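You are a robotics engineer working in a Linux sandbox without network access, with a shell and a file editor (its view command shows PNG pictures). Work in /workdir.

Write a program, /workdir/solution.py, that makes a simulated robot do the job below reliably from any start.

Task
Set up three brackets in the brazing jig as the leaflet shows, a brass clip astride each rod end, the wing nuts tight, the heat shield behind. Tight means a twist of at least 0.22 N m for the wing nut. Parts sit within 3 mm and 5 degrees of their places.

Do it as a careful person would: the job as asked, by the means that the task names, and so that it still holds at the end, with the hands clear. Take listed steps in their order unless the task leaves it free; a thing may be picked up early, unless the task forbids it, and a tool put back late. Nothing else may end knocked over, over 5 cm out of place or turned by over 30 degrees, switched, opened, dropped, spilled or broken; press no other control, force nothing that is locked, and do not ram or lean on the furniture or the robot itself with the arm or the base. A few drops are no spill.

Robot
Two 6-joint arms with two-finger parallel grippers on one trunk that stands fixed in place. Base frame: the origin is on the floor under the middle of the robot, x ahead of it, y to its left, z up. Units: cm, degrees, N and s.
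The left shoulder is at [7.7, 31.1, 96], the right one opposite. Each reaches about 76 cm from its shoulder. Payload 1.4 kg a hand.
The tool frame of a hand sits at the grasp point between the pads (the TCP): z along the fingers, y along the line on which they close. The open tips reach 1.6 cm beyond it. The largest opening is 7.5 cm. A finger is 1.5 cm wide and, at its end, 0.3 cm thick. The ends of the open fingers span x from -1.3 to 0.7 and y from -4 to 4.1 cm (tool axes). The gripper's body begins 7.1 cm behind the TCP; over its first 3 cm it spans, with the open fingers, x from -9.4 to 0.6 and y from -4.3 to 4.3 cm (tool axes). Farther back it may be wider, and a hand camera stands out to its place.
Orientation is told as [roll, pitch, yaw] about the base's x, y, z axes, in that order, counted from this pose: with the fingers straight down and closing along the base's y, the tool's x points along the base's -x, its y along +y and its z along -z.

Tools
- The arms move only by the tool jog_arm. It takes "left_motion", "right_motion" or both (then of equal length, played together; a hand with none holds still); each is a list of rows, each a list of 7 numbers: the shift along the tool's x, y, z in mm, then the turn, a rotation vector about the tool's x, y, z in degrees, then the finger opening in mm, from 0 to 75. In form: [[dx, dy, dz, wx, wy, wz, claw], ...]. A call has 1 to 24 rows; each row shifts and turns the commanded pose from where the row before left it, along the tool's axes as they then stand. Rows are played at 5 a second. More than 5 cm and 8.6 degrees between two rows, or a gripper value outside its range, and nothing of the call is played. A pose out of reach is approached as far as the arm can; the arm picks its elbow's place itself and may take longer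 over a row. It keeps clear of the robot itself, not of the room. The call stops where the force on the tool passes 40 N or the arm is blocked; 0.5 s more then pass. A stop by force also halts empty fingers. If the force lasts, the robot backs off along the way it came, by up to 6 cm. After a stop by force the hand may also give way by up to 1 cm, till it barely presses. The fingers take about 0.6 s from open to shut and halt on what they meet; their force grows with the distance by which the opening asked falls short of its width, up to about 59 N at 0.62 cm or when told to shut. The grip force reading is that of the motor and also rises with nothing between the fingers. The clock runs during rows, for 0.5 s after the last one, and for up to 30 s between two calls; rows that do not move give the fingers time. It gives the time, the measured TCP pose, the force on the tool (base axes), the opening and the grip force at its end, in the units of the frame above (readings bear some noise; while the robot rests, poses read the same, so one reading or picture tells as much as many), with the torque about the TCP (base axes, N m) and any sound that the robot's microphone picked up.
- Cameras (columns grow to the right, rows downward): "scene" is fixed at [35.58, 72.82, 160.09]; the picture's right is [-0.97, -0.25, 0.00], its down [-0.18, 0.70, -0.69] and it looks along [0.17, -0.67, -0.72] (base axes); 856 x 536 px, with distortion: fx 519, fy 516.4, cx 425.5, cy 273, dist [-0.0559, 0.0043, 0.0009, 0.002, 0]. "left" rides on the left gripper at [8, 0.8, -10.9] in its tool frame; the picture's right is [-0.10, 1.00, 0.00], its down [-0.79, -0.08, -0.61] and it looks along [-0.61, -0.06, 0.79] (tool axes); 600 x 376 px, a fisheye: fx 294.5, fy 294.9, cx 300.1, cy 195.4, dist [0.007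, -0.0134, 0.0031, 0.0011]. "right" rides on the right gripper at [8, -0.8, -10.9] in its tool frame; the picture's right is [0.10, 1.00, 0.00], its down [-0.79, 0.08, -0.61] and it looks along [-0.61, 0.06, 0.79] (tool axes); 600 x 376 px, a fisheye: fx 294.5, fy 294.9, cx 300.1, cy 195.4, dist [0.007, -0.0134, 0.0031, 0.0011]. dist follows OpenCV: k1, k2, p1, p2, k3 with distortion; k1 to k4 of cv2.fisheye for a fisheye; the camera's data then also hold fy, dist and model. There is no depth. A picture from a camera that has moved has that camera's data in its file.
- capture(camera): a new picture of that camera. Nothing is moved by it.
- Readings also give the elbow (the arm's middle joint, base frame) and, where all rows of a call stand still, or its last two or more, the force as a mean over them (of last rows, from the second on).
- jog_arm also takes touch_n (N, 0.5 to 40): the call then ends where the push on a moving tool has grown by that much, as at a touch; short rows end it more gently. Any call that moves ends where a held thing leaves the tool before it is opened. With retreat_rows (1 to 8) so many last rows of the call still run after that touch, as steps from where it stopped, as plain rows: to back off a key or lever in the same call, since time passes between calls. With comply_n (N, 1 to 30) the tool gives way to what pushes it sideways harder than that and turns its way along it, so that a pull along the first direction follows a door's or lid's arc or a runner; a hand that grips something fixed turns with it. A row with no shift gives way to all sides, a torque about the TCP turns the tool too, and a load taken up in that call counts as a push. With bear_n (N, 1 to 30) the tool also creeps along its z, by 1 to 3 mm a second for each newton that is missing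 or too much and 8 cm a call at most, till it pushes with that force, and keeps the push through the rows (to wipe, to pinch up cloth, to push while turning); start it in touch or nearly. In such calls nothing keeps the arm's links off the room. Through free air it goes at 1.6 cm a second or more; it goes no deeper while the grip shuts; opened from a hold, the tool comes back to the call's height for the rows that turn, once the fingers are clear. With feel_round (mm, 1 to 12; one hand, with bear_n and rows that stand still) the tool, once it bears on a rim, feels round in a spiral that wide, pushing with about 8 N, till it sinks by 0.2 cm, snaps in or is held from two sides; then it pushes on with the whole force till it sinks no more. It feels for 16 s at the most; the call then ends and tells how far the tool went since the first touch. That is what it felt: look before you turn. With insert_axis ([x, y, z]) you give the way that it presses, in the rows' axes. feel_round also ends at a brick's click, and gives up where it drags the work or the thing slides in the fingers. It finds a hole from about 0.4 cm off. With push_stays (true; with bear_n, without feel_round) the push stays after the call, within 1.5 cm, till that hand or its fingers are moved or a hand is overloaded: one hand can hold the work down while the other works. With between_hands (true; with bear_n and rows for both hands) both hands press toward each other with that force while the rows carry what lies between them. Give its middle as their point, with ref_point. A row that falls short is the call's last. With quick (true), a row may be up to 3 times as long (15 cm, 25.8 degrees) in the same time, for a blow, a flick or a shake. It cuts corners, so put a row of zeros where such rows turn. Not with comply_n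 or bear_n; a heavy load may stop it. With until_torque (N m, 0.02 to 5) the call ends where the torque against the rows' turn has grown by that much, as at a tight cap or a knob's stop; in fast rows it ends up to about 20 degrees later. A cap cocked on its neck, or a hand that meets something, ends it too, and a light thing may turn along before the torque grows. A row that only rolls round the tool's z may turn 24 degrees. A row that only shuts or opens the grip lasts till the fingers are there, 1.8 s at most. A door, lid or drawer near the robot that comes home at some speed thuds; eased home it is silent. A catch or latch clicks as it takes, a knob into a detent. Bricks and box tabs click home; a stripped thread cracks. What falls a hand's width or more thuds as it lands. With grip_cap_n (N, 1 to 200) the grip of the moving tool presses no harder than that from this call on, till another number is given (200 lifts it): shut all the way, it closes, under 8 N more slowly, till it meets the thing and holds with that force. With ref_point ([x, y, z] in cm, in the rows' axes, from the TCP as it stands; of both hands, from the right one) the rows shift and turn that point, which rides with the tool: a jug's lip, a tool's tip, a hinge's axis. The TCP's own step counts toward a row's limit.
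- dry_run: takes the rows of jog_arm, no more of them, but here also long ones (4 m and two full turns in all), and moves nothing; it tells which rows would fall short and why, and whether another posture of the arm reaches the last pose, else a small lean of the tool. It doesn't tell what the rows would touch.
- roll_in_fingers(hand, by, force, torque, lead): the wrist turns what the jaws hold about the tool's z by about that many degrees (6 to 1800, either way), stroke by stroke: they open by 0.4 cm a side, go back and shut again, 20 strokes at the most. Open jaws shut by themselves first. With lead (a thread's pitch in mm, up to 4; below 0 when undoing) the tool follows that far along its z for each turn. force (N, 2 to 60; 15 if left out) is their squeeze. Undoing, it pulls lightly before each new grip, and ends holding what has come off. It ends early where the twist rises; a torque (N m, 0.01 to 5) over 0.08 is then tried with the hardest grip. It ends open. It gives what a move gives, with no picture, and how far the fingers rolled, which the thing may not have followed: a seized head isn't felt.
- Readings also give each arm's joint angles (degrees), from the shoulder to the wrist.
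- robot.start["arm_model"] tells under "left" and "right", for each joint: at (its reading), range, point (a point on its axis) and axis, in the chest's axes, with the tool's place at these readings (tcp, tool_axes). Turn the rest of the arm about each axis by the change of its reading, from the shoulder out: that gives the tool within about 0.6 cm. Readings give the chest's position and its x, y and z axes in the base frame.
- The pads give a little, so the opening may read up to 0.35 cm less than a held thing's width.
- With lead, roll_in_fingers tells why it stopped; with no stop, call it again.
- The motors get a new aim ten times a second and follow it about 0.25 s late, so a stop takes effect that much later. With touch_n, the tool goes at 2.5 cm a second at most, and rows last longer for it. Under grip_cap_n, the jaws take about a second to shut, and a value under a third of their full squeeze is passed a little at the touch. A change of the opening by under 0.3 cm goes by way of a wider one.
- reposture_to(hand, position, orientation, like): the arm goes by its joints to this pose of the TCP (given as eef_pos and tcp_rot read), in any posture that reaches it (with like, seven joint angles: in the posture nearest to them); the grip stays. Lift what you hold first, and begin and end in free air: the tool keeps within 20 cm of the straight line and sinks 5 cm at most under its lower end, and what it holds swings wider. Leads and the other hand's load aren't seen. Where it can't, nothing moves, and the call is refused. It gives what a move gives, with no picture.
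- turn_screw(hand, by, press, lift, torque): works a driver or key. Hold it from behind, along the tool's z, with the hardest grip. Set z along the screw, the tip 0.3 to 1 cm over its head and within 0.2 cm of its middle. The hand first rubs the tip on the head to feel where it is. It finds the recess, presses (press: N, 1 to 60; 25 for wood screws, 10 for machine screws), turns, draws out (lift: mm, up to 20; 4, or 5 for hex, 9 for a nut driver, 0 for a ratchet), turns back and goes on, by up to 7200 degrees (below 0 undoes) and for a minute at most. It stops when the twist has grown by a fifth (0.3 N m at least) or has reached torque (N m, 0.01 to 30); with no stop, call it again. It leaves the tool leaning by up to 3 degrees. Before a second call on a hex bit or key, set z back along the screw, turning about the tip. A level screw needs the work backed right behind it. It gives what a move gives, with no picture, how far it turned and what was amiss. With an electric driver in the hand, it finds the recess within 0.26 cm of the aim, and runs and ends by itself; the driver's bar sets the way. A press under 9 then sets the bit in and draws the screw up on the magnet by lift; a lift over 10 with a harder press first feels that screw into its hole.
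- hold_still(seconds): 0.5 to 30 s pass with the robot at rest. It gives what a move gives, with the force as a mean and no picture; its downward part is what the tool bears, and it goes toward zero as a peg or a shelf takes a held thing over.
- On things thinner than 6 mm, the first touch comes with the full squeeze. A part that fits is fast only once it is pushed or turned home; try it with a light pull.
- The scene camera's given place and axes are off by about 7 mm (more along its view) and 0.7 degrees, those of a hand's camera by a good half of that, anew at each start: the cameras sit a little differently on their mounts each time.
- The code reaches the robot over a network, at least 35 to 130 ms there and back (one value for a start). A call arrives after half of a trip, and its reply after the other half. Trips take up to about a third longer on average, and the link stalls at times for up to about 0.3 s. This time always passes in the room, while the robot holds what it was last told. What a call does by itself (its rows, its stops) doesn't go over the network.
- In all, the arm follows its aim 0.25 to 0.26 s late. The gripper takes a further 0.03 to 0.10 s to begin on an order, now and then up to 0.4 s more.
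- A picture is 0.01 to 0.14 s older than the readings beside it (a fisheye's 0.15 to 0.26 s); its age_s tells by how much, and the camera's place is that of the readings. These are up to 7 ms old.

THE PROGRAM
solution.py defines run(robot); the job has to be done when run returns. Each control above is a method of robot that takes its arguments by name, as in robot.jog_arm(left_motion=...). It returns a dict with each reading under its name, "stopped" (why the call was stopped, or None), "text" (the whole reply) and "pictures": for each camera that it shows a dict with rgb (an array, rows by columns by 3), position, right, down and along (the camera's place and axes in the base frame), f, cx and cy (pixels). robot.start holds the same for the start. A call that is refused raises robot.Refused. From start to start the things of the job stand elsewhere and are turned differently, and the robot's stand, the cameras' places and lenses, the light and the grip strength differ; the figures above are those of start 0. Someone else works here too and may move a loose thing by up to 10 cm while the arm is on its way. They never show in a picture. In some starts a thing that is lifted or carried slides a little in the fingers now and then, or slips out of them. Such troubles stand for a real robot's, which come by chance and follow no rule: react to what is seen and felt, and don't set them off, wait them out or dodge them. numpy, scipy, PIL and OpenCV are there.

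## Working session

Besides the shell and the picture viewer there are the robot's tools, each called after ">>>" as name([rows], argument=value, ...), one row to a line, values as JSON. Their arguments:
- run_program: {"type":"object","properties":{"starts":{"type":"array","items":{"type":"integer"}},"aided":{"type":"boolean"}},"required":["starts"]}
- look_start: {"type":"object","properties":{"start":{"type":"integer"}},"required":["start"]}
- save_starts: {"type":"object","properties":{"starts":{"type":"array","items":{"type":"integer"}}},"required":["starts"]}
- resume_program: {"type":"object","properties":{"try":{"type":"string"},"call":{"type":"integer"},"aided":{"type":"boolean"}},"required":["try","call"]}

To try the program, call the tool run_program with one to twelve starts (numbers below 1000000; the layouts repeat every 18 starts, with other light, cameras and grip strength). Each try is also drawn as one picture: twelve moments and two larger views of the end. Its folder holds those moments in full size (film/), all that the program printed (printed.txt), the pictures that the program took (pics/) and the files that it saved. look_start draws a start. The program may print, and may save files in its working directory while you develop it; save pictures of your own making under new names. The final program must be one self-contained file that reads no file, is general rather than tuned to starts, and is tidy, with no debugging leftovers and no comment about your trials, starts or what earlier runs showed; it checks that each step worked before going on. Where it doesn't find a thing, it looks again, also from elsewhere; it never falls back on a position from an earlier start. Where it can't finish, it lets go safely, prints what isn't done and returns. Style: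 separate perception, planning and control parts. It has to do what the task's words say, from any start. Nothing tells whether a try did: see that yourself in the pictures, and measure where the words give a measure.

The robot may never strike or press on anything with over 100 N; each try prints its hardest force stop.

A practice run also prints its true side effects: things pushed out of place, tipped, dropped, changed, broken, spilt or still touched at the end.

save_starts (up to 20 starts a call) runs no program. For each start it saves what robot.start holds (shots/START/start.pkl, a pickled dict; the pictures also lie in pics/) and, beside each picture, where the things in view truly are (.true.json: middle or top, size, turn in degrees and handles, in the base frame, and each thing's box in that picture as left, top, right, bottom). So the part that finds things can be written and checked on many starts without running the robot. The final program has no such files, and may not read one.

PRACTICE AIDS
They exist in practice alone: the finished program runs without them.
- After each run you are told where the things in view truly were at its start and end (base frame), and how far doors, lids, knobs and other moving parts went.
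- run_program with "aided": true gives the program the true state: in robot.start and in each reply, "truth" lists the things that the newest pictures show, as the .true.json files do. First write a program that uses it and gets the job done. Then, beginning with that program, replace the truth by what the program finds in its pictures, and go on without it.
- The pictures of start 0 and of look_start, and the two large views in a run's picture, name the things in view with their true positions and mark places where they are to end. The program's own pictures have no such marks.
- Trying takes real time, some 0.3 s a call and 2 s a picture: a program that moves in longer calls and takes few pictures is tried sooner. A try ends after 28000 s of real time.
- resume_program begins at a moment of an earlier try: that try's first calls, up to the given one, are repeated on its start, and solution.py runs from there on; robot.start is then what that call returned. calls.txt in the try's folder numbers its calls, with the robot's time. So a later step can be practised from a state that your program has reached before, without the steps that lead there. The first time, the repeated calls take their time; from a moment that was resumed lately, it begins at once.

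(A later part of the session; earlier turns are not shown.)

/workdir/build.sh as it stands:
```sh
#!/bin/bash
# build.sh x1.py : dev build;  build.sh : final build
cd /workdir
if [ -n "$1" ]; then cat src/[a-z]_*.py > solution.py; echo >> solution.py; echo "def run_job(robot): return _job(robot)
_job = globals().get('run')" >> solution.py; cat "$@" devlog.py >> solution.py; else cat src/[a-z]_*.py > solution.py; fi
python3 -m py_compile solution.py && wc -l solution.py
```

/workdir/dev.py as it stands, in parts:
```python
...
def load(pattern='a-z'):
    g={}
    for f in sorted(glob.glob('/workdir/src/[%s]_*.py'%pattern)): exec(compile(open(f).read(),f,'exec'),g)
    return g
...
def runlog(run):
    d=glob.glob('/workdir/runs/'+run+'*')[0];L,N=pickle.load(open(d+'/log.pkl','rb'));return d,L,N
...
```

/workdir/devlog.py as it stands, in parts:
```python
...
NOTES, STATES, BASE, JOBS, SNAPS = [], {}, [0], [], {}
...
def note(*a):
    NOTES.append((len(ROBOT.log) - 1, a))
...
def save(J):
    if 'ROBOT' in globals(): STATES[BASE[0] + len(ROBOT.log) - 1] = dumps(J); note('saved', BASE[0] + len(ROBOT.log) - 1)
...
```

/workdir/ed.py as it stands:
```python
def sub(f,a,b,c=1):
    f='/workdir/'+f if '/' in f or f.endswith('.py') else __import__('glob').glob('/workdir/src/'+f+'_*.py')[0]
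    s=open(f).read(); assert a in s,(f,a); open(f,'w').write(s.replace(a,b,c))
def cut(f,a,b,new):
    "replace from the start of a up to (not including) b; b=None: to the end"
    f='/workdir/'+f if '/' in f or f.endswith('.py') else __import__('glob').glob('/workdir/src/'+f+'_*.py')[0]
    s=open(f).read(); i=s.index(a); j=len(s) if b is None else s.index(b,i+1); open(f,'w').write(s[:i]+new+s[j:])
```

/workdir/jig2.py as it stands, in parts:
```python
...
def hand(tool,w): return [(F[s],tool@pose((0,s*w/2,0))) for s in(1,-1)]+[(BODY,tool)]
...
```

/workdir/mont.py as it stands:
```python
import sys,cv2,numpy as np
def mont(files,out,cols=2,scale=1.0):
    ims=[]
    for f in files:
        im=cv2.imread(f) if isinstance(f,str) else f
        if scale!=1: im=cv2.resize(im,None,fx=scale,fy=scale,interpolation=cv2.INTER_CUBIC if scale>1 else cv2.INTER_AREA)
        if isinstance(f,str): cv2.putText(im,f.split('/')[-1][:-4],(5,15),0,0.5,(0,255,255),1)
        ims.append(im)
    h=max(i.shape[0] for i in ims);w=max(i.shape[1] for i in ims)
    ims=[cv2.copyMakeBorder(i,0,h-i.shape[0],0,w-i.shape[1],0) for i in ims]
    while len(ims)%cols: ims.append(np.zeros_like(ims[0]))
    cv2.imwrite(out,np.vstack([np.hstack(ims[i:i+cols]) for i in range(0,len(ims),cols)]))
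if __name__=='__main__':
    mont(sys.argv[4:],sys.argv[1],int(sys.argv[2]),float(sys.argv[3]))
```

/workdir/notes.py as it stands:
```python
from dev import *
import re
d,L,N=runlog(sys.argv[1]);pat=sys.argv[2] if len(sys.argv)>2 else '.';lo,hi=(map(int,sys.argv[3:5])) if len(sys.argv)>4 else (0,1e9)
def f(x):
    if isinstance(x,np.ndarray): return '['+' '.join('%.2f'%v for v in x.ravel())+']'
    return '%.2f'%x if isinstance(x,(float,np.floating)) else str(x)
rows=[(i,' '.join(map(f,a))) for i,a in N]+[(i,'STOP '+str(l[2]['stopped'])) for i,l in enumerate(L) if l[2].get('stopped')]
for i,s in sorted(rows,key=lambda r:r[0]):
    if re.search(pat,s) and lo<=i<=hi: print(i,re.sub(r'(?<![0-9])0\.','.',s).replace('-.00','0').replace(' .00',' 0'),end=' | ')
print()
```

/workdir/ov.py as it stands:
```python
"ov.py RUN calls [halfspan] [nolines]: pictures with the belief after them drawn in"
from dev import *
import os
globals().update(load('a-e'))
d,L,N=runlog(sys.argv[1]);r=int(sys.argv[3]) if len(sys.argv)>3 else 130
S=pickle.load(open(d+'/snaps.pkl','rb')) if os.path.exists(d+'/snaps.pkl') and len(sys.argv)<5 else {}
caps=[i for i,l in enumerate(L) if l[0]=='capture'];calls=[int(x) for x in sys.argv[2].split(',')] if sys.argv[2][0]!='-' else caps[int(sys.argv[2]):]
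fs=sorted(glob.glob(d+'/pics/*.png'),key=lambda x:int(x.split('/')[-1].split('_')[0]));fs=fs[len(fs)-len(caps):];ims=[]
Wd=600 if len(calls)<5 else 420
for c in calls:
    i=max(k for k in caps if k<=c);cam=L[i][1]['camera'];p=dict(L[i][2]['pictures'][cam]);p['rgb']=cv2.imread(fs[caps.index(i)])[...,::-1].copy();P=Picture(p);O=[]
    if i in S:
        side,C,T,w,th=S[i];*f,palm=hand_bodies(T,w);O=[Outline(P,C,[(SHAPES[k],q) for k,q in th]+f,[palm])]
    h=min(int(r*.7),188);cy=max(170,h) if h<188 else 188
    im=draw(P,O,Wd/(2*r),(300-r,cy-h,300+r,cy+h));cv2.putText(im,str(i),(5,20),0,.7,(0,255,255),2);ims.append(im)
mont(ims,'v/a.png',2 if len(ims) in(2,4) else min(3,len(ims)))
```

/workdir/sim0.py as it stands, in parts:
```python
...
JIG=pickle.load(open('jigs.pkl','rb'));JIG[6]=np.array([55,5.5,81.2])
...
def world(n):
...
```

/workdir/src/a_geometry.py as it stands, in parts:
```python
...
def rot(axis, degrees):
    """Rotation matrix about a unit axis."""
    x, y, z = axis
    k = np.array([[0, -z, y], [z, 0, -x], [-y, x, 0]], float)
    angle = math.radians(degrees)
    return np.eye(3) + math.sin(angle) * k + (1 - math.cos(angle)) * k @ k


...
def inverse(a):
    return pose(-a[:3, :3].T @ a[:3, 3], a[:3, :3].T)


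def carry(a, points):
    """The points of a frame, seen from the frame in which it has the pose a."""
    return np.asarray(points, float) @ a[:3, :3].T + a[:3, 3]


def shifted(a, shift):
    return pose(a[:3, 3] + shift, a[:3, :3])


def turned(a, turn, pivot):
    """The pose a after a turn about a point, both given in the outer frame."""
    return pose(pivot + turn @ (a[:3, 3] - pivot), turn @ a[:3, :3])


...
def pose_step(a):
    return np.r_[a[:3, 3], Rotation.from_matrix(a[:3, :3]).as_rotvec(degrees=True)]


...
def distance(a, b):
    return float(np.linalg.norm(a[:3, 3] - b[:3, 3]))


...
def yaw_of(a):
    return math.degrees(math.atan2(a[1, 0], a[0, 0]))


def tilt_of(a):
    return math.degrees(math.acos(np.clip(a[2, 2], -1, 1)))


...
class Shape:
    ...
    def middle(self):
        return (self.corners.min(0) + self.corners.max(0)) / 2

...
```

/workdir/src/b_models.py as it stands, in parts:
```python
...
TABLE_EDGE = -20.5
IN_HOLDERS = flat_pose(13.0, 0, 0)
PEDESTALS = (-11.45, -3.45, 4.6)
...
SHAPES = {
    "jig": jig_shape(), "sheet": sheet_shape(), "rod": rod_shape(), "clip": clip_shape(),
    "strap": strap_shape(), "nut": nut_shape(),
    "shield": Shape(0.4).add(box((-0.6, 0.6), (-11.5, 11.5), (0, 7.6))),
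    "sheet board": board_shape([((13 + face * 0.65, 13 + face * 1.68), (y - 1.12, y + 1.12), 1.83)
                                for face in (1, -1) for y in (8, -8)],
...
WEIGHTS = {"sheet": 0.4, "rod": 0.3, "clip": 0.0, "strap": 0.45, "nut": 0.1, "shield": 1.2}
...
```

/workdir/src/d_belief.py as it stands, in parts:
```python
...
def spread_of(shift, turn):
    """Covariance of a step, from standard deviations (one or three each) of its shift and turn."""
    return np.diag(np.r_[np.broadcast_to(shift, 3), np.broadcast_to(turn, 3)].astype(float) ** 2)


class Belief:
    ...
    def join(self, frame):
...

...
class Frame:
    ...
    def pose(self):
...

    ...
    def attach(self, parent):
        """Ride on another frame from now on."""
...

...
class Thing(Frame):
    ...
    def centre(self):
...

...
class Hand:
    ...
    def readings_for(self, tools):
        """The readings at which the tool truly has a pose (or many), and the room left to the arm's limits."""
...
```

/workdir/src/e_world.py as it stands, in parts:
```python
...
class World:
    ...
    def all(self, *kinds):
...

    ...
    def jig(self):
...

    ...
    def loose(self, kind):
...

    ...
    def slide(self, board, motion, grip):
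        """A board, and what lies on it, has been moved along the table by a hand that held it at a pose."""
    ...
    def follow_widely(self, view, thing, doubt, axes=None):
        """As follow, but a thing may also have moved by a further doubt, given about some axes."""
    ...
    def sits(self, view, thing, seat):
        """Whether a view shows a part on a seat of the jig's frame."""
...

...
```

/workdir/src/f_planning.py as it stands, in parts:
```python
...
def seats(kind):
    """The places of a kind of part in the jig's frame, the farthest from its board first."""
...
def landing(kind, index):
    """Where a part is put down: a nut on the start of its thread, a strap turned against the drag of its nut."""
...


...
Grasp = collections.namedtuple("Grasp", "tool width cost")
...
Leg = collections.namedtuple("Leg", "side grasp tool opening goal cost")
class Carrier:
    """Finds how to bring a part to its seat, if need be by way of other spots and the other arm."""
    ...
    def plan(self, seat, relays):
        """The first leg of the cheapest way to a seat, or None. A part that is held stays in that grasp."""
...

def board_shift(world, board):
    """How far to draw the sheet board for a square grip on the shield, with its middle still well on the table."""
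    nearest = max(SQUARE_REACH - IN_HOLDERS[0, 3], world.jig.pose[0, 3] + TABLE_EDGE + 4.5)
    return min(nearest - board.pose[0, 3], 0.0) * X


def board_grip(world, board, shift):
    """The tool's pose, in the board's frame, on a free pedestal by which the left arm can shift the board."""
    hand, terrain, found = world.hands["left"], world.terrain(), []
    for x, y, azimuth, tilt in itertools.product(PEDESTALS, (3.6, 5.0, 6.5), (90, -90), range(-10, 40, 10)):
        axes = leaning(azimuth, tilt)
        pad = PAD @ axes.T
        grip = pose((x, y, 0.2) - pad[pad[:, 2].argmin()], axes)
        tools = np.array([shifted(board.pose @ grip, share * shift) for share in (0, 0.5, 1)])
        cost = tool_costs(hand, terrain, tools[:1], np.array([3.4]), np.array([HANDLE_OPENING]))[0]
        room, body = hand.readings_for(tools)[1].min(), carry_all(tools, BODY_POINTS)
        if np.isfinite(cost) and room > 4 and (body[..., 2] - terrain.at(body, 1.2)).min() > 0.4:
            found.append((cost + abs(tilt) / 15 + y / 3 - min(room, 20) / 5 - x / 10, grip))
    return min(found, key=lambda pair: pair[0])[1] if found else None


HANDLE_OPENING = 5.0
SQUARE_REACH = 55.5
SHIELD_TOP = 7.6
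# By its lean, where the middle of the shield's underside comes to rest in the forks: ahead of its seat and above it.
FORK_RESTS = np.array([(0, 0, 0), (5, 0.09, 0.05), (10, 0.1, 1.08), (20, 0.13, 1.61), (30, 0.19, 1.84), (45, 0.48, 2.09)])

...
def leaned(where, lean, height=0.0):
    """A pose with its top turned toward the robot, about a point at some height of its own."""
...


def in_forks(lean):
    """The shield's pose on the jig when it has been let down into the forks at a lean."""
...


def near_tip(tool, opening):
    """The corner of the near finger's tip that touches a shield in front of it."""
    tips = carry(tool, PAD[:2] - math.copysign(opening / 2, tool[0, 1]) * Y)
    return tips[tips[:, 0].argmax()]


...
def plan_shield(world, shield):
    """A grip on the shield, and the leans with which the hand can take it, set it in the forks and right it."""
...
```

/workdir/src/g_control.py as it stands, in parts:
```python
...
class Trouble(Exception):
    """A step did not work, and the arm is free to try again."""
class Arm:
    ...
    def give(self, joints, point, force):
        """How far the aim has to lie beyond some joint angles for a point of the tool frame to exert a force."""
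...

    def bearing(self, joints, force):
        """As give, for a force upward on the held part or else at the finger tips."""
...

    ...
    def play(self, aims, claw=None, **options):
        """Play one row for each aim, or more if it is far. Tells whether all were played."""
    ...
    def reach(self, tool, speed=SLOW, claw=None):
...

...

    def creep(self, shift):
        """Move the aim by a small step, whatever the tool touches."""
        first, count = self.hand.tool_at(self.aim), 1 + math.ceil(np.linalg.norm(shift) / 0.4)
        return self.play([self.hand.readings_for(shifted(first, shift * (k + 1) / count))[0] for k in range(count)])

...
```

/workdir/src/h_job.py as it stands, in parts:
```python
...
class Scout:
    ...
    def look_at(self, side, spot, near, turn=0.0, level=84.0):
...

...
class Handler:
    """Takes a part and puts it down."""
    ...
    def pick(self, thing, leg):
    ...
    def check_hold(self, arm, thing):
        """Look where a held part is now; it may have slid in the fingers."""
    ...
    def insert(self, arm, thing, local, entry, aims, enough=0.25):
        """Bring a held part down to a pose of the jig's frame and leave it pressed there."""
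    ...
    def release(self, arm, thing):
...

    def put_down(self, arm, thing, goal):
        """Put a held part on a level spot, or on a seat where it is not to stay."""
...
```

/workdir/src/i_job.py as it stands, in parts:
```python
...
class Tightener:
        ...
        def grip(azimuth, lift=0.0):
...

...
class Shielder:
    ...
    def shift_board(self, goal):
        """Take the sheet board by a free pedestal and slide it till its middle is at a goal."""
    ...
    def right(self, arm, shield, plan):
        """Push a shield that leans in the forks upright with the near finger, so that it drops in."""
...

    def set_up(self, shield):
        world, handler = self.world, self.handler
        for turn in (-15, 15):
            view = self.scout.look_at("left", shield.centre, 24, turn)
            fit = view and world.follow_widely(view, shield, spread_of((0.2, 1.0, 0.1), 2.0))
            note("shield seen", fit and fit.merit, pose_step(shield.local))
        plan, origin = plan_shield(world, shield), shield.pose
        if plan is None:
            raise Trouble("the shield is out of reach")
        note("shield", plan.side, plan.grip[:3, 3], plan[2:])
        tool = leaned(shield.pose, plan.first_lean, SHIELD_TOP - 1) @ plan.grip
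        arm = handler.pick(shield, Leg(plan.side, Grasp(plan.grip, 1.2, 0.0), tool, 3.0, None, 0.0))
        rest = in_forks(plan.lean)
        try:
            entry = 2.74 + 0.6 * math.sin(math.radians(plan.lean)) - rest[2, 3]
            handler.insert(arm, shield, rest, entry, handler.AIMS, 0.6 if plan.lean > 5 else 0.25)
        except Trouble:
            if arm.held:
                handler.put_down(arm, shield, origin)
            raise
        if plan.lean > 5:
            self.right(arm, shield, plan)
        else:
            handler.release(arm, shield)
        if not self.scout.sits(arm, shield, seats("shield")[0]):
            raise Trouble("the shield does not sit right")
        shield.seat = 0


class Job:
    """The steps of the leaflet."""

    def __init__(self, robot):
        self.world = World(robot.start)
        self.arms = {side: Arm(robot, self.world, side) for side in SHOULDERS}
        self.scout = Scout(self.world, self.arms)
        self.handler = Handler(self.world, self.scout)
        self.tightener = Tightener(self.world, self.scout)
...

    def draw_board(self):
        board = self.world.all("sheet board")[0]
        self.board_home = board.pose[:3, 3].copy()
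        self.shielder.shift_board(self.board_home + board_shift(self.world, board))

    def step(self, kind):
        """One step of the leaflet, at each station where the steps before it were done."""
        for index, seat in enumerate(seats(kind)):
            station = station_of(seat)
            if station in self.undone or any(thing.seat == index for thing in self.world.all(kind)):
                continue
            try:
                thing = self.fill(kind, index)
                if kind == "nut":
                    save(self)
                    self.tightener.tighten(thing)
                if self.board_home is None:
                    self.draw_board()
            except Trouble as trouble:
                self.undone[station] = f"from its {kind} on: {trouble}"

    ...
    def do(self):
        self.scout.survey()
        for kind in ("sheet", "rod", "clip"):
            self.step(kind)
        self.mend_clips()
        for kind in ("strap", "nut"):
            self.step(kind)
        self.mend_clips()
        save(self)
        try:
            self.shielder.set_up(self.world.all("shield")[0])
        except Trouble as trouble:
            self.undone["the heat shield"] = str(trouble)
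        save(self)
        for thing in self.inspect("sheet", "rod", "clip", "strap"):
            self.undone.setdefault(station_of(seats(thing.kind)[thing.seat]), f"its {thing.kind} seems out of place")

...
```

```bash
cd /workdir && cat > t30.py <<'E'
from sim0 import *
for n in range(18):
    W=world(n);B=W.all('sheet board')[0];t0=time.time()
    txt='%2d jig %s board %s yaw %.0f shift %.1f |'%(n,JIG[n][:2].round(0),B.pose[:2,3].round(0),yaw_of(B.pose),board_shift(W,B)[0])
    sheets=sorted(W.all('sheet'),key=lambda t:t.centre[0])
    for i,th in enumerate(sheets):
        leg=Carrier(W,th).plan(W.jig.pose@landing('sheet',i),False)
        txt+=' %.0f:%s'%(th.centre[0],'%.0f'%leg.cost if leg else 'X')
    print(txt,'%.0fs'%(time.time()-t0),flush=True)
E
python3 t30.py; cat x9.py; cat ed.py
```

```text
 0 jig [61. -3.] board [60. 30.] yaw -3 shift -14.6 | 49:X 57:11 65:13 5s
 1 jig [56.  3.] board [54. 38.] yaw 1 shift -11.2 | 42:9 50:7 58:8 4s
 2 jig [47. -4.] board [43. 29.] yaw 1 shift -0.5 | 32:8 39:6 48:6 5s
 3 jig [50. -5.] board [50. 29.] yaw 0 shift -7.5 | 39:8 46:6 55:6 5s
 4 jig [ 55. -10.] board [55. 25.] yaw -3 shift -12.0 | 43:13 51:8 59:9 5s
 5 jig [59. -5.] board [60. 31.] yaw 1 shift -17.0 | 48:13 56:9 64:12 5s
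 6 jig [55.  6.] board [55. 38.] yaw 3 shift -12.5 | 43:8 51:7 59:9 5s
 7 jig [56. -5.] board [58. 31.] yaw 1 shift -15.1 | 46:10 54:7 62:12 4s
 8 jig [50. -5.] board [48. 29.] yaw 0 shift -5.5 | 37:8 44:6 53:6 5s
 9 jig [50. -7.] board [52. 28.] yaw -1 shift -9.3 | 40:8 48:6 56:6 5s
10 jig [60. -6.] board [62. 28.] yaw -1 shift -18.1 | 51:X 58:11 67:15 4s
11 jig [56. -0.] board [56. 34.] yaw -3 shift -13.4 | 45:10 53:8 61:12 4s
12 jig [56. -1.] board [60. 36.] yaw -2 shift -17.0 | 48:10 56:10 64:X 6s
13 jig [53.  6.] board [56. 40.] yaw -3 shift -13.8 | 45:9 53:7 61:10 4s
14 jig [62. -7.] board [60. 28.] yaw -2 shift -14.4 | 49:X 57:11 65:13 4s
15 jig [ 61. -12.] board [58. 23.] yaw 1 shift -13.5 | 47:14 54:10 63:10 4s
16 jig [60. -5.] board [59. 28.] yaw 2 shift -14.8 | 47:X 55:9 63:12 4s
17 jig [57. 10.] board [58. 46.] yaw -1 shift -15.5 | 47:9 54:9 62:13 4s
def main(robot):
    J=Job(robot);W=J.world;J.scout.survey()
    for t in W.things: note('found',t.kind,t.centre,yaw_of(t.pose),np.array(t.merits))
    J.fill('sheet',0);save(J)
    J.draw_board();save(J)
    try: J.shielder.set_up(W.all('shield')[0])
    except Trouble as e: print(e)
    save(J)
    print(J.shielder.shift_board(J.board_home))
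    for a in J.arms.values(): a.park()
def sub(f,a,b,c=1):
    f='/workdir/'+f if '/' in f or f.endswith('.py') else __import__('glob').glob('/workdir/src/'+f+'_*.py')[0]
    s=open(f).read(); assert a in s,(f,a); open(f,'w').write(s.replace(a,b,c))
def cut(f,a,b,new):
    "replace from the start of a up to (not including) b; b=None: to the end"
    f='/workdir/'+f if '/' in f or f.endswith('.py') else __import__('glob').glob('/workdir/src/'+f+'_*.py')[0]
    s=open(f).read(); i=s.index(a); j=len(s) if b is None else s.index(b,i+1); open(f,'w').write(s[:i]+new+s[j:])
```

```bash
cd /workdir && cp -r src bak/src_1430 && cat > t31.py <<'E'
from sim0 import *
for n in map(int,sys.argv[1:]):
    W=world(n);B=W.all('sheet board')[0];t0=time.time()
    sh=min(0,51.5-B.pose[0,3])
    W.slide(B,pose((sh,0,0)),B.pose)
    for kind in('sheet','rod'):
        for i,t in enumerate(W.all(kind)): t.attach(W.floor);t.local=W.jig.pose@seats(kind)[i];t.seat=i
    txt='%2d jig %s board %s |'%(n,JIG[n][:2].round(0),B.pose[:2,3].round(0))
    for i in range(6):
        best=[]
        for th in W.loose('clip'):
            leg=Carrier(W,th).plan(W.jig.pose@landing('clip',i),False)
            best.append((leg.cost if leg else 99,th.centre[0],th))
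        best.sort(key=lambda r:r[1]);txt+=' ['+' '.join('%.0f'%b[0] for b in best)+']'
        th=best[0][2];th.attach(W.floor);th.local=W.jig.pose@seats('clip')[i];th.seat=i
    print(txt,'%.0fs'%(time.time()-t0),flush=True)
E
python3 t31.py 0 2 4 8 10 12 15 17
```

```text
 0 jig [61. -3.] board [52. 30.] | [99 99 99 99 99 99] [13 11 11 99 99] [9 9 11 9] [9 9 9] [9 9] [9] 4s
 2 jig [47. -4.] board [43. 29.] | [99 12 10 9 10 12] [13 9 9 9 9] [8 8 8 8] [8 8 8] [8 8] [8] 4s
 4 jig [ 55. -10.] board [52. 25.] | [9 99 9 99 99 99] [99 9 99 99 99] [9 9 9 9] [9 9 9] [9 9] [8] 4s
 8 jig [50. -5.] board [48. 29.] | [99 9 11 9 99 99] [9 9 9 9 9] [9 9 9 9] [8 8 8] [8 8] [8] 4s
10 jig [60. -6.] board [52. 28.] | [10 99 12 99 99 99] [99 12 99 99 99] [9 9 9 9] [9 9 9] [9 9] [9] 2s
12 jig [56. -1.] board [52. 36.] | [12 12 10 10 99 99] [9 9 9 9 9] [9 9 9 9] [9 9 9] [8 8] [8] 3s
15 jig [ 61. -12.] board [52. 23.] | [9 9 10 9 99 11] [9 10 9 99 11] [10 9 99 10] [9 9 9] [9 9] [9] 3s
17 jig [57. 10.] board [52. 46.] | [9 9 9 9 9 9] [9 9 9 9 9] [8 8 8 8] [8 8 8] [8 8] [8] 4s
```

```bash
cd /workdir && cat > e1.py <<'E'
from ed import *
cut('f','def board_shift','def board_grip','''def board_shift(world, board, ahead):
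    """How far to draw the sheet board for a square grip on what lies some way ahead of its middle.

    The middle stays well on the table.
    """
    nearest = max(SQUARE_REACH - ahead, world.jig.pose[0, 3] + TABLE_EDGE + 4.5)
    return min(nearest - board.pose[0, 3], 0.0) * X


''')
sub('f','''HANDLE_OPENING = 5.0
SQUARE_REACH = 55.5
SHIELD_TOP = 7.6
''','''SHIELD_TOP = 7.6
SHIELD_END = 11.5
''')
sub('f','def board_shift','''HANDLE_OPENING = 5.0
SQUARE_REACH = 55.5


def board_shift''')
sub('f','def near_tip','''def one_end_in_forks(lean, end):
    """As in_forks, but only one end is down, and the other is still above the wall of its fork."""
    level = in_forks(lean)
    lift = 2.5 - carry(level, SHAPES["shield"].corners)[:, 2].min()
    return turned(level, rot(X, -end * math.degrees(lift / (2 * SHIELD_END))), carry(level, end * SHIELD_END * Y))


def near_tip''')
sub('g','    def creep','''    def bear_on(self, where, pushes):
        """Bring the held part slowly to a pose at which some of its points exert forces."""
        held = self.held
        joints = self.hand.readings_for(where @ inverse(held.local))[0]
        aim = joints + self.bearing(joints, WEIGHTS[held.kind])
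        aim += sum(self.give(joints, carry(held.local, point), force) for point, force in pushes)
        return self.play([*np.linspace(self.aim, aim, 9)[1:], aim, aim])

    def creep''')
cut('i','    def set_up','class Job','''    def lower(self, arm, shield, lean):
        """Put one end into its fork and push it against the wall there, so that the other end clears its own."""
        jig, end = self.world.jig, 1 if arm.side == "left" else -1
        level, tipped, corner = in_forks(lean), one_end_in_forks(lean, end), end * SHIELD_END * Y
        entry = 2.74 - carry(level, shield.shape.corners)[:, 2].min()
        self.handler.insert(arm, shield, shifted(tipped, -0.45 * end * Y), entry, Handler.AIMS, 0.6)
        arm.bear_on(jig.pose @ tipped, [(corner, 4 * end * Y - 2 * Z)])
        note("wall", pose_step(inverse(jig.pose @ tipped) @ shield.pose))
        arm.bear_on(jig.pose @ level, [(corner, 3 * end * Y - 1.5 * Z), (-corner, -Z)])
        note("level", pose_step(inverse(jig.pose @ level) @ shield.pose))
        arm.bear_on(jig.pose @ level, [(corner, -0.5 * Z), (-corner, -0.5 * Z)])
        self.handler.check_hold(arm, shield)
        note("level", pose_step(inverse(jig.pose @ level) @ shield.pose))

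    def set_up(self, shield):
        world, handler = self.world, self.handler
        for turn in (-15, 15):
            view = self.scout.look_at("left", shield.centre, 24, turn)
            fit = view and world.follow_widely(view, shield, spread_of((0.2, 1.0, 0.1), 2.0))
            note("shield seen", fit and fit.merit, pose_step(shield.local))
        plan, origin = plan_shield(world, shield), shield.pose
        if plan is None:
            raise Trouble("the shield is out of reach")
        note("shield", plan.side, plan.grip[:3, 3], plan[2:])
        tool = leaned(shield.pose, plan.first_lean, SHIELD_TOP - 1) @ plan.grip
        arm = handler.pick(shield, Leg(plan.side, Grasp(plan.grip, 1.2, 0.0), tool, 3.0, None, 0.0))
        save(JOBS[-1])
        try:
            self.lower(arm, shield, plan.lean)
        except Trouble:
            if arm.held:
                handler.put_down(arm, shield, origin)
            raise
        if plan.lean > 5:
            self.right(arm, shield, plan)
        else:
            handler.release(arm, shield)
        save(JOBS[-1])
        if not self.scout.sits(arm, shield, seats("shield")[0]):
            raise Trouble("the shield does not sit right")
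        shield.seat = 0


''')
cut('i','    def draw_board','    def step','''    def draw_board(self, ahead):
        """Draw the sheet board near, if what lies some way ahead of its middle is far to reach."""
        board = self.world.all("sheet board")[0]
        if self.board_home is None:
            self.board_home = board.pose[:3, 3].copy()
        self.shielder.shift_board(board.pose[:3, 3] + board_shift(self.world, board, ahead))

''')
sub('i','''                if self.board_home is None:
                    self.draw_board()
''','''                if kind == "sheet" and self.world.loose(kind):
                    self.draw_board(PEDESTALS[-1] - 1.5)
''')
sub('i','''        try:
            self.shielder.set_up''','''        try:
            self.draw_board(IN_HOLDERS[0, 3])
            self.shielder.set_up''')
sub('x9.py','J.draw_board()','J.draw_board(13.0)')
E
python3 e1.py && ./build.sh x9.py
```

```text
2446 solution.py
```

>>> run_program(starts=[12,3], aided=true)

```text
start 12: the program ran to its end; ended at 260 s after 151 calls; force stops 0; side effects: none; picture: runs/030_start12/film.png
truly, at the start (base frame, cm): sheet offcut middle [48.2, 41.3, 75.9], turned -90.0 degrees; bent rod middle [63.6, -24.3, 76.2], turned -90.0 degrees; clamp strap middle [40.7, -13.5, 74.7], turned -73.0 degrees; brass clip middle [48.4, 32.0, 75.3], turned -92.0 degrees; brass clip middle [48.2, 27.2, 75.3], turned -99.0 degrees; sheet offcut middle [56.2, 41.0, 75.9], turned -95.0 degrees; bent rod middle [63.5, -32.5, 76.2], turned -93.0 degrees; clamp strap middle [49.9, -49.1, 74.7], turned 157.0 degrees; brass clip middle [55.9, 31.7, 75.3], turned -85.0 degrees; sheet offcut middle [64.2, 40.7, 75.9], turned -91.0 degrees; bent rod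 middle [63.5, -40.7, 76.2], turned -89.0 degrees; clamp strap middle [39.2, -32.0, 75.1], turned -91.0 degrees; brass clip middle [63.3, 31.4, 75.3], turned -78.0 degrees; heat shield middle [72.5, 35.3, 78.7], turned -92.0 degrees; wing nut middle [43.8, -24.8, 75.9], turned -91.0 degrees; wing nut middle [43.7, -32.3, 75.9], turned -71.0 degrees
truly, at the end (base frame, cm): sheet offcut middle [49.4, -12.2, 82.1], turned -89.0 degrees; bent rod middle [63.6, -24.3, 76.2], turned -90.0 degrees; clamp strap middle [40.7, -13.5, 74.7], turned -73.0 degrees; brass clip middle [48.2, 32.1, 75.3], turned -92.0 degrees; brass clip middle [48.0, 27.3, 75.3], turned -99.0 degrees; sheet offcut middle [56.0, 41.1, 75.9], turned -95.0 degrees; bent rod middle [63.5, -32.5, 76.2], turned -93.0 degrees; clamp strap middle [49.9, -49.1, 74.7], turned 157.0 degrees; brass clip middle [55.7, 31.8, 75.3], turned -85.0 degrees; brass clip middle [55.5, 27.0, 75.3], turned -92.0 degrees; sheet offcut middle [64.0, 40.8, 75.9], turned -91.0 degrees; bent rod middle [63.5, -40.7, 76.2], turned -89.0 degrees; clamp strap middle [39.2, -32.0, 75.1], turned -91.0 degrees; brass clip middle [63.2, 31.5, 75.3], turned -78.0 degrees; brass clip middle [63.0, 26.7, 75.3], turned -85.0 degrees; heat shield middle [64.6, -0.5, 85.0], turned -90.0 degrees
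True
real 477 cpu 48 calls 152

start 3: the program ran to its end; ended at 466 s after 299 calls; force stops 0; side effects: none; picture: runs/030_start3/film.png
truly, at the start (base frame, cm): sheet offcut middle [38.5, 33.9, 75.9], turned -88.0 degrees; bent rod middle [57.5, -30.4, 76.2], turned -89.0 degrees; clamp strap middle [51.0, -56.6, 74.7], turned 161.0 degrees; brass clip middle [39.0, 24.6, 75.3], turned -90.0 degrees; brass clip middle [39.1, 19.8, 75.3], turned -97.0 degrees; sheet offcut middle [46.5, 34.0, 75.9], turned -93.0 degrees; bent rod middle [57.5, -38.6, 76.2], turned -92.0 degrees; clamp strap middle [67.9, -18.8, 74.7], turned -6.0 degrees; brass clip middle [46.5, 24.7, 75.3], turned -83.0 degrees; brass clip middle [46.6, 19.9, 75.3], turned -90.0 degrees; sheet offcut middle [54.5, 34.1, 75.9], turned -89.0 degrees; bent rod middle [57.5, -46.8, 76.2], turned -89.0 degrees; clamp strap middle [43.8, -50.2, 75.3], turned 90.0 degrees; brass clip middle [54.0, 24.7, 75.3], turned -76.0 degrees; brass clip middle [54.1, 20.0, 75.3], turned -83.0 degrees; heat shield middle [63.0, 29.0, 78.7], turned -90.0 degrees
truly, at the end (base frame, cm): sheet offcut middle [45.9, -5.2, 82.2], turned -89.0 degrees; bent rod middle [57.5, -30.4, 76.2], turned -89.0 degrees; clamp strap middle [51.0, -56.6, 74.7], turned 161.0 degrees; brass clip middle [39.4, 25.2, 75.3], turned -90.0 degrees; brass clip middle [39.4, 20.3, 75.3], turned -97.0 degrees; sheet offcut middle [44.4, -17.2, 82.1], turned -89.0 degrees; bent rod middle [57.5, -38.6, 76.2], turned -92.0 degrees; clamp strap middle [67.9, -18.8, 74.7], turned -6.0 degrees; brass clip middle [46.9, 25.2, 75.3], turned -83.0 degrees; brass clip middle [46.9, 20.3, 75.3], turned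 -90.0 degrees; sheet offcut middle [54.8, 34.4, 75.9], turned -89.0 degrees; bent rod middle [57.5, -46.8, 76.2], turned -89.0 degrees; clamp strap middle [43.8, -50.2, 75.3], turned 90.0 degrees; brass clip middle [54.3, 25.2, 75.3], turned -76.0 degrees; brass clip middle [54.4, 20.4, 75.3], turned -83.0 degrees; heat shield middle [59.6, -5.6, 85.0], turned -90.0 degrees
True
real 874 cpu 81 calls 300
```

```bash
cd /workdir && python3 notes.py 030_start12 'shield|wall|level|right|miss|down|saved|trouble|STOP' 90 200; echo; python3 notes.py 030_start3 'leg|trouble|shield|wall|level|right|down|choose|wider|other|saved|STOP|grip'
```

```text
91 shield seen .80 [13.11 -.02 .01 .01 .48 .01] | 94 shield seen .80 [13.11 .01 .01 .02 .35 .24] | 94 shield left [.00 -.35 7.55] (4, 28, 34) | 105 grip shield 1.20 1.15 43.40 [.02 .34 .04 3.96 -.21 .91] | 108 held shield .89 [-2.38 -.10 7.15 -118.98 118.28 -15.42] | 108 saved 108 | 111 held shield .95 [-2.32 -.11 7.18 -119.16 118.57 -14.81] | 114 held shield .94 [-2.31 -.11 7.22 -119.19 118.67 -14.74] | 114 miss [.19 .05 2.32] [-.30 -.59 .22] | 120 held shield .94 [-2.30 -.12 7.25 -119.27 118.77 -14.61] | 120 down [.36 .09 -.08 -.42 -1.56 .51] | 121 wall [.48 .80 -.33 .15 -.47 1.09] | 122 level [.29 .61 -.32 -.12 -.24 .51] | 125 held shield .94 [-2.25 -.13 7.28 -119.52 118.91 -14.12] | 125 level [.25 -.05 -.15 -.64 -.57 .07] | 126 right [6.74 .01 6.40] | 127 right [7.57 -.01 6.30] | 128 right [8.49 0 5.99] | 129 saved 129 | 131 choose shield 0 .92 .95 | 131 sits shield [.10 0 0 .01 -.46 -.04] | 131 saved 131 | 

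39 found shield [62.64 28.91 78.70] .49 [] | 39 saved 39 | 39 leg sheet 0 left 8.35 [38.10 33.85 75.92] 45.03 4.82 | 48 grip sheet 4.82 4.72 27.50 [-.01 .03 .08 -7.60 .10 -7.02] | 51 wider sheet .63 .88 | 65 other sheet .33 .90 17.99 | 65 trouble a sheet is held awkwardly | 65 leg sheet 0 left 6.93 [38.45 33.54 75.91] 44.09 4.82 | 77 grip sheet 4.82 4.76 28.00 [-.19 .02 .13 -3.00 9.47 -3.46] | 85 wider sheet .29 .70 | 98 down [-.05 -.07 .40 .36 .57 -.02] | 111 down [.05 -.04 .49 -.10 -.62 .22] | 124 down [.02 -.05 .53 -1.32 -.92 .14] | 137 down [.05 -.07 .48 -.32 .16 .16] | 149 down [-.06 -.10 .53 -.21 -.61 -.06] | 165 down [.17 .17 .84 .46 -.42 .29] | 173 other sheet .22 .35 15.11 | 176 leg sheet 0 left 8.37 [46.19 33.86 75.90] 45.14 4.82 | 185 grip sheet 4.82 4.76 28.60 [.08 -.10 .02 -7.53 -.14 -6.53] | 188 wider sheet .76 .92 | 200 down [-.02 -.05 .03 -.07 -.18 .46] | 205 choose sheet 0 .87 .85 | 205 saved 205 | 221 saved 221 | 224 shield seen .88 [13.12 -.02 .01 .01 .20 -.04] | 227 shield seen .87 [13.16 -.02 .01 .02 .12 -.07] | 227 shield left [.00 4.12 7.58] (6, 14, 20) | 237 grip shield 1.20 1.17 34.80 [.03 .35 .01 5.10 -.23 2.25] | 240 held shield .89 [-.26 .06 8.65 -110.80 110.21 -29.82] | 240 saved 240 | 243 held shield .90 [-.17 .06 8.64 -111.14 110.62 -29.37] | 246 held shield .87 [-.10 .06 8.64 -111.45 110.92 -28.95] | 252 held shield .90 [-.03 .06 8.64 -111.76 111.17 -28.51] | 252 down [.43 -.11 1.02 -1.48 -1.07 .38] | 255 held shield .92 [.04 -.14 8.68 -111.94 110.62 -26.43] | 258 held shield .95 [-.08 -.15 8.78 -111.62 110.39 -26.95] | 268 held shield .97 [-.05 -.14 8.80 -111.95 110.45 -26.70] | 268 down [.11 -.01 -.19 .71 -1.09 -.79] | 269 wall [.52 .45 -.03 -.86 -.13 .31] | 270 level [.56 .42 0 -.88 .36 .62] | 273 held shield .95 [.09 -.14 8.81 -112.49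 111.08 -25.91] | 273 level [.23 -.04 .05 -.75 -.58 -.04] | 274 right [7.71 4.13 7.06] | 275 right [8.12 4.05 6.52] | 276 right [8.63 4.06 6.13] | 277 saved 277 | 279 choose shield 0 .86 .98 | 282 choose shield 0 .81 .87 | 282 sits shield [.11 -.01 0 .02 -1.58 .09] | 282 saved 282 | 
```

```bash
cd /workdir && python3 ov.py 030_start3 42,51,65,70,80,85,98,173,176 200; python3 notes.py 030_start3 . 39 100
```

```text
39 fix sheet board .95 .97 | 39 found jig [50.26 -5.76 79.46] -.04 [] | 39 found rod board [49.71 -38.82 74.99] -.12 [] | 39 found rod [57.05 -30.75 76.17] .19 [.68] | 39 found rod [57.02 -47.58 76.22] .68 [.63] | 39 found rod [57.39 -39.17 76.21] -4.78 [.60 .54 .59] | 39 found strap [43.40 -50.45 75.22] -.35 [.84 .87] | 39 found nut [36.97 -48.20 75.92] 33.42 [.80] | 39 found nut [37.18 -38.76 75.92] 124.70 [.56] | 39 found nut [37.20 -31.23 75.91] 74.57 [.55] | 39 found sheet board [49.64 28.80 75.42] .49 [] | 39 found shield [62.64 28.91 78.70] .49 [] | 39 found sheet [54.21 33.98 75.89] 1.27 [.95 .93] | 39 found clip [53.75 24.66 75.30] 19.18 [.68 .63 .58] | 39 found clip [53.82 19.80 75.31] 5.50 [.66 .59] | 39 found sheet [46.15 33.92 75.90] -2.66 [.95 .92] | 39 found clip [46.28 19.82 75.30] 3.43 [.72 .61] | 39 found clip [46.23 24.56 75.31] 10.76 [.69 .67] | 39 found sheet [38.10 33.85 75.92] 2.41 [.96] | 39 found clip [38.75 19.72 75.31] .92 [.71] | 39 found clip [38.68 24.56 75.32] 10.08 [.67] | 39 saved 39 | 39 leg sheet 0 left 8.35 [38.10 33.85 75.92] 45.03 4.82 | 42 fix sheet board .71 .74 | 45 fix sheet board .75 .78 | 46 sink [.10 .05 .47] .07 | 47 sink [.10 .04 -.07] 0 | 48 grip sheet 4.82 4.72 27.50 [-.01 .03 .08 -7.60 .10 -7.02] | 51 fix sheet board .73 .75 | 51 wider sheet .63 .88 | 51 held sheet .88 [1.21 -.02 1.91 -91.90 -88.01 52.02] |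 54 fix sheet board .88 .89 | 54 held sheet .89 [1.17 -.02 1.96 -91.87 -87.93 52.05] | 55 sink [-.15 -.11 3.01] .22 | 56 sink [-.14 .02 2.23] .23 | 57 sink [0 .07 1.49] .29 | 58 sink [-.05 .16 .72] .32 | 59 sink [.03 .15 .31] .29 | 60 sink [.08 .16 0] .29 | 65 fix sheet board .75 .76 | 65 other sheet .33 .90 17.99 | 65 trouble a sheet is held awkwardly | 65 leg sheet 0 left 6.93 [38.45 33.54 75.91] 44.09 4.82 | 68 fix sheet board .72 .75 | 71 fix sheet board .74 .74 | 72 sink [-.12 .31 1.48] .06 | 73 sink [-.08 .29 .66] .03 | 74 sink [-.01 .32 .40] .03 | 75 sink [.13 .11 .35] -.02 | 76 sink [.02 .04 -.01] -.03 | 77 grip sheet 4.82 4.76 28.00 [-.19 .02 .13 -3.00 9.47 -3.46] | 80 fix sheet board .71 .72 | 80 held sheet .91 [.16 0 1.25 -107.34 -107.14 33.64] | 82 resync [4.72 5.71 1.56 -7.39 15.84 -5.19] | 85 fix jig .66 .70 | 85 wider sheet .29 .70 | 85 held sheet .70 [.39 -.04 .59 -119.67 -118.88 10.33] | 88 fix jig .81 .82 | 88 held sheet .81 [.40 -.03 .58 -119.31 -118.68 10.12] | 88 miss [-.07 0 2.02] [-.08 .42 -.10] | 89 sink [-.28 .18 1.35] .10 | 90 sink [.10 -.21 1.19] .04 | 91 sink [-.09 .09 .85] -.30 | 92 sink [-.02 .02 .67] -.04 | 93 sink [.06 -.08 .51] .10 | 94 sink [.02 -.04 .36] .50 | 95 sink [-.04 -.04 .31] .75 | 96 sink [.05 .04 .28] 1.02 | 98 fix jig .73 .81 | 98 held sheet .84 [.41 -.03 .57 -119.11 -118.49 9.94] | 98 down [-.05 -.07 .40 .36 .57 -.02] | 
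```

View /workdir/v/a.png

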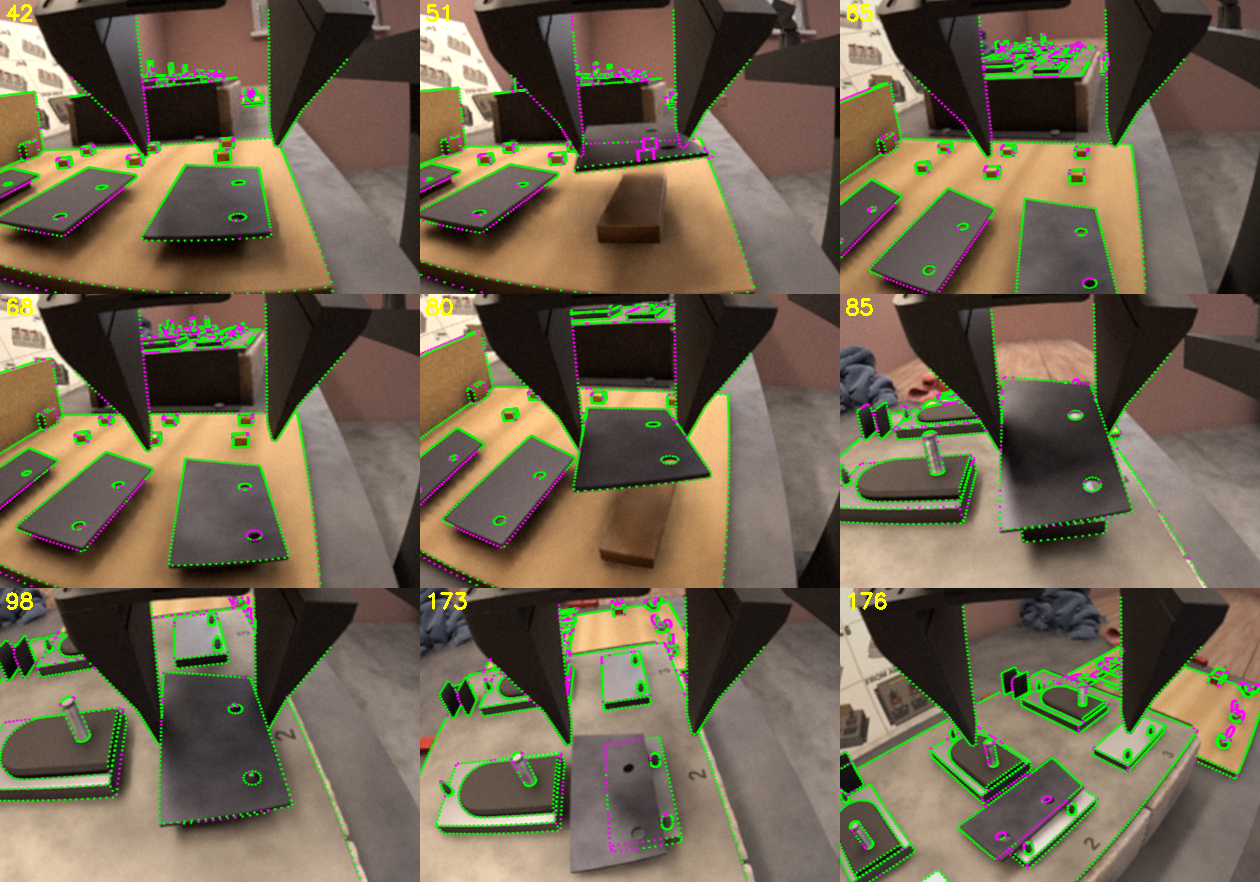

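```bash
cd /workdir && cat > s.py <<'E'
from dev import *
globals().update(load('a-e'))
d,L,N=runlog('030_start3');S=pickle.load(open(d+'/snaps.pkl','rb'))
for i in range(39,87):
    n,k,r=L[i]
    if n=='capture':
        side,C,T,w,th=S[i];s=min([p for k,p in th if k=='sheet'],key=lambda p:distance(p,T))
        print(i,'  tool tilt %.1f sheet'%(180-tilt_of(T)),s[:3,3],pose_step(s)[3:]);continue
    if n=='hold_still': continue
    rows=np.array(k.get('left_motion',[[0]*7]))
    print(i,n[:4],len(rows),np.array(r['left_joint angles']).round(0),r['left_eef_pos'],np.array(r['left_wrist_force']).round(0),r['left_gripper_width'],[l for l in r['text'].split('\n') if 'short' in l or 'reach' in l or 'clear' in l][:1])
E
python3 s.py
```

```text
39   tool tilt 10.0 sheet [46.15 33.94 75.8 ] [-0.17  0.1  -2.66]
40 jog_ 21 [ -23.   32.    0.  113.   46.   47. -104.] [37.98, 34.66, 79.34] [ 0. -2.  3.] 6.2 []
42   tool tilt 44.6 sheet [38.11 33.84 75.83] [0.18 0.09 2.45]
43 jog_ 4 [ -23.   35.    0.  113.   44.   47. -103.] [38.08, 34.52, 77.72] [-4. -0.  3.] 6.2 []
45   tool tilt 44.7 sheet [38.1  33.83 75.83] [0.22 0.14 2.4 ]
46 jog_ 3 [ -22.   36.    0.  114.   42.   47. -102.] [38.17, 34.41, 77.17] [-2.  0.  2.] 6.2 []
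47 jog_ 3 [ -22.   37.    0.  114.   41.   47. -102.] [38.16, 34.4, 76.63] [-1.  1.  2.] 6.2 []
48 jog_ 2 [ -22.   37.    0.  114.   41.   47. -102.] [38.23, 34.32, 76.65] [-1.  1.  1.] 4.72 []
49 jog_ 5 [ -22.   33.    0.  113.   46.   47. -102.] [38.2, 34.31, 79.17] [ 0.  1. -4.] 4.72 []
51   tool tilt 44.8 sheet [38.18 34.01 77.28] [15.75  3.3  14.48]
52 jog_ 10 [ -25.   37.    0.  103.   63.   44. -117.] [38.43, 34.57, 81.39] [-4. -3. -0.] 4.72 ['left hand out of reach, approached as far as the arm can: row 7 (row 7: joint 6 at its end (1 is at the shoulder); short by 0.5 cm and 6.0 degrees)']
54   tool tilt 51.0 sheet [38.38 33.85 79.42] [9.81 1.67 7.57]
55 jog_ 4 [ -25.   38.    0.  104.   63.   43. -117.] [38.0, 34.42, 80.86] [-0. -1.  2.] 4.72 []
56 jog_ 4 [ -25.   39.    0.  104.   62.   43. -117.] [38.01, 34.54, 80.08] [-3. -2.  2.] 4.72 []
57 jog_ 4 [ -25.   40.    0.  104.   61.   43. -117.] [38.14, 34.59, 79.34] [-0. -1.  2.] 4.72 []
58 jog_ 4 [ -25.   41.    0.  104.   59.   44. -117.] [38.09, 34.67, 78.57] [-1. -2.  1.] 4.72 []
59 jog_ 2 [ -25.   42.    0.  104.   58.   44. -117.] [38.16, 34.65, 78.16] [-3. -2.  2.] 4.72 []
60 jog_ 2 [ -25.   42.    0.  104.   58.   44. -117.] [38.2, 34.66, 77.85] [ 0. -1.  2.] 4.72 []
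61 jog_ 2 [ -22.   33.    0.  111.   49.   49. -104.] [38.08, 34.43, 79.3] [ 4.  3. -2.] 4.72 []
62 jog_ 2 [ -22.   33.    0.  111.   48.   50. -102.] [38.27, 34.7, 79.16] [ 4.  4. -2.] 5.93 []
63 jog_ 5 [-16.  23.   0. 113.  46.  57. -89.] [38.79, 33.94, 83.11] [ 1.  1. -3.] 5.93 []
65   tool tilt 33.6 sheet [38.45 33.56 75.81] [ 0.97 -0.46 12.47]
66 jog_ 9 [-17.  26.   0. 117.  38.  57. -88.] [38.78, 34.09, 80.23] [-1. -1.  4.] 5.93 []
68   tool tilt 34.2 sheet [38.44 33.53 75.79] [ 1.01 -0.36 12.5 ]
69 jog_ 10 [-17.  28.   0. 118.  36.  57. -88.] [38.4, 34.24, 78.9] [-4. -2.  3.] 5.93 []
71   tool tilt 34.4 sheet [38.45 33.51 75.79] [ 1.   -0.26 12.53]
72 jog_ 4 [-17.  29.   0. 118.  35.  56. -88.] [38.34, 34.27, 78.15] [-1. -2.  3.] 5.93 []
73 jog_ 4 [-17.  30.   0. 118.  34.  56. -88.] [38.36, 34.23, 77.33] [-2. -2.  2.] 5.93 []
74 jog_ 2 [-17.  31.   0. 118.  33.  56. -88.] [38.42, 34.25, 77.07] [ 1. -0.  3.] 5.93 []
75 jog_ 2 [-17.  31.   0. 118.  33.  56. -88.] [38.56, 34.04, 77.02] [-2.  0.  3.] 5.93 []
76 jog_ 2 [-17.  31.   0. 119.  32.  56. -88.] [38.44, 33.96, 76.67] [-2.  2.  3.] 5.93 []
77 jog_ 2 [-17.  31.   0. 119.  31.  56. -88.] [38.46, 33.98, 76.62] [1. 2. 3.] 4.76 []
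78 jog_ 6 [-11.  23.   0. 120.  34.  66. -78.] [38.81, 33.58, 80.37] [ 0.  1. -5.] 4.76 []
80   tool tilt 26.1 sheet [38.78 33.2  79.51] [ 9.14  0.04 21.52]
81 jog_ 24 [ 36.  66.   0.  37.  62.  80. -44.] [50.24, -1.93, 82.77] [ 1. 14. 24.] 4.72 []
82 jog_ 2 [ 36.  66.   0.  39.  60.  79. -44.] [50.08, -1.77, 82.15] [ 3. 12. 29.] 4.76 []
83 repo 1 [ 37.  48.   0.  67.  45.  67. -47.] [45.21, -4.06, 85.52] [ 6. -7. -0.] 4.76 []
85   tool tilt 33.5 sheet [44.11 -4.97 84.79] [-20.73   2.51  -0.84]
86 jog_ 17 [ 44.  67.   0.  30.  74.  83. -45.] [44.35, -5.55, 84.79] [-6.  6. -1.] 4.76 []
```

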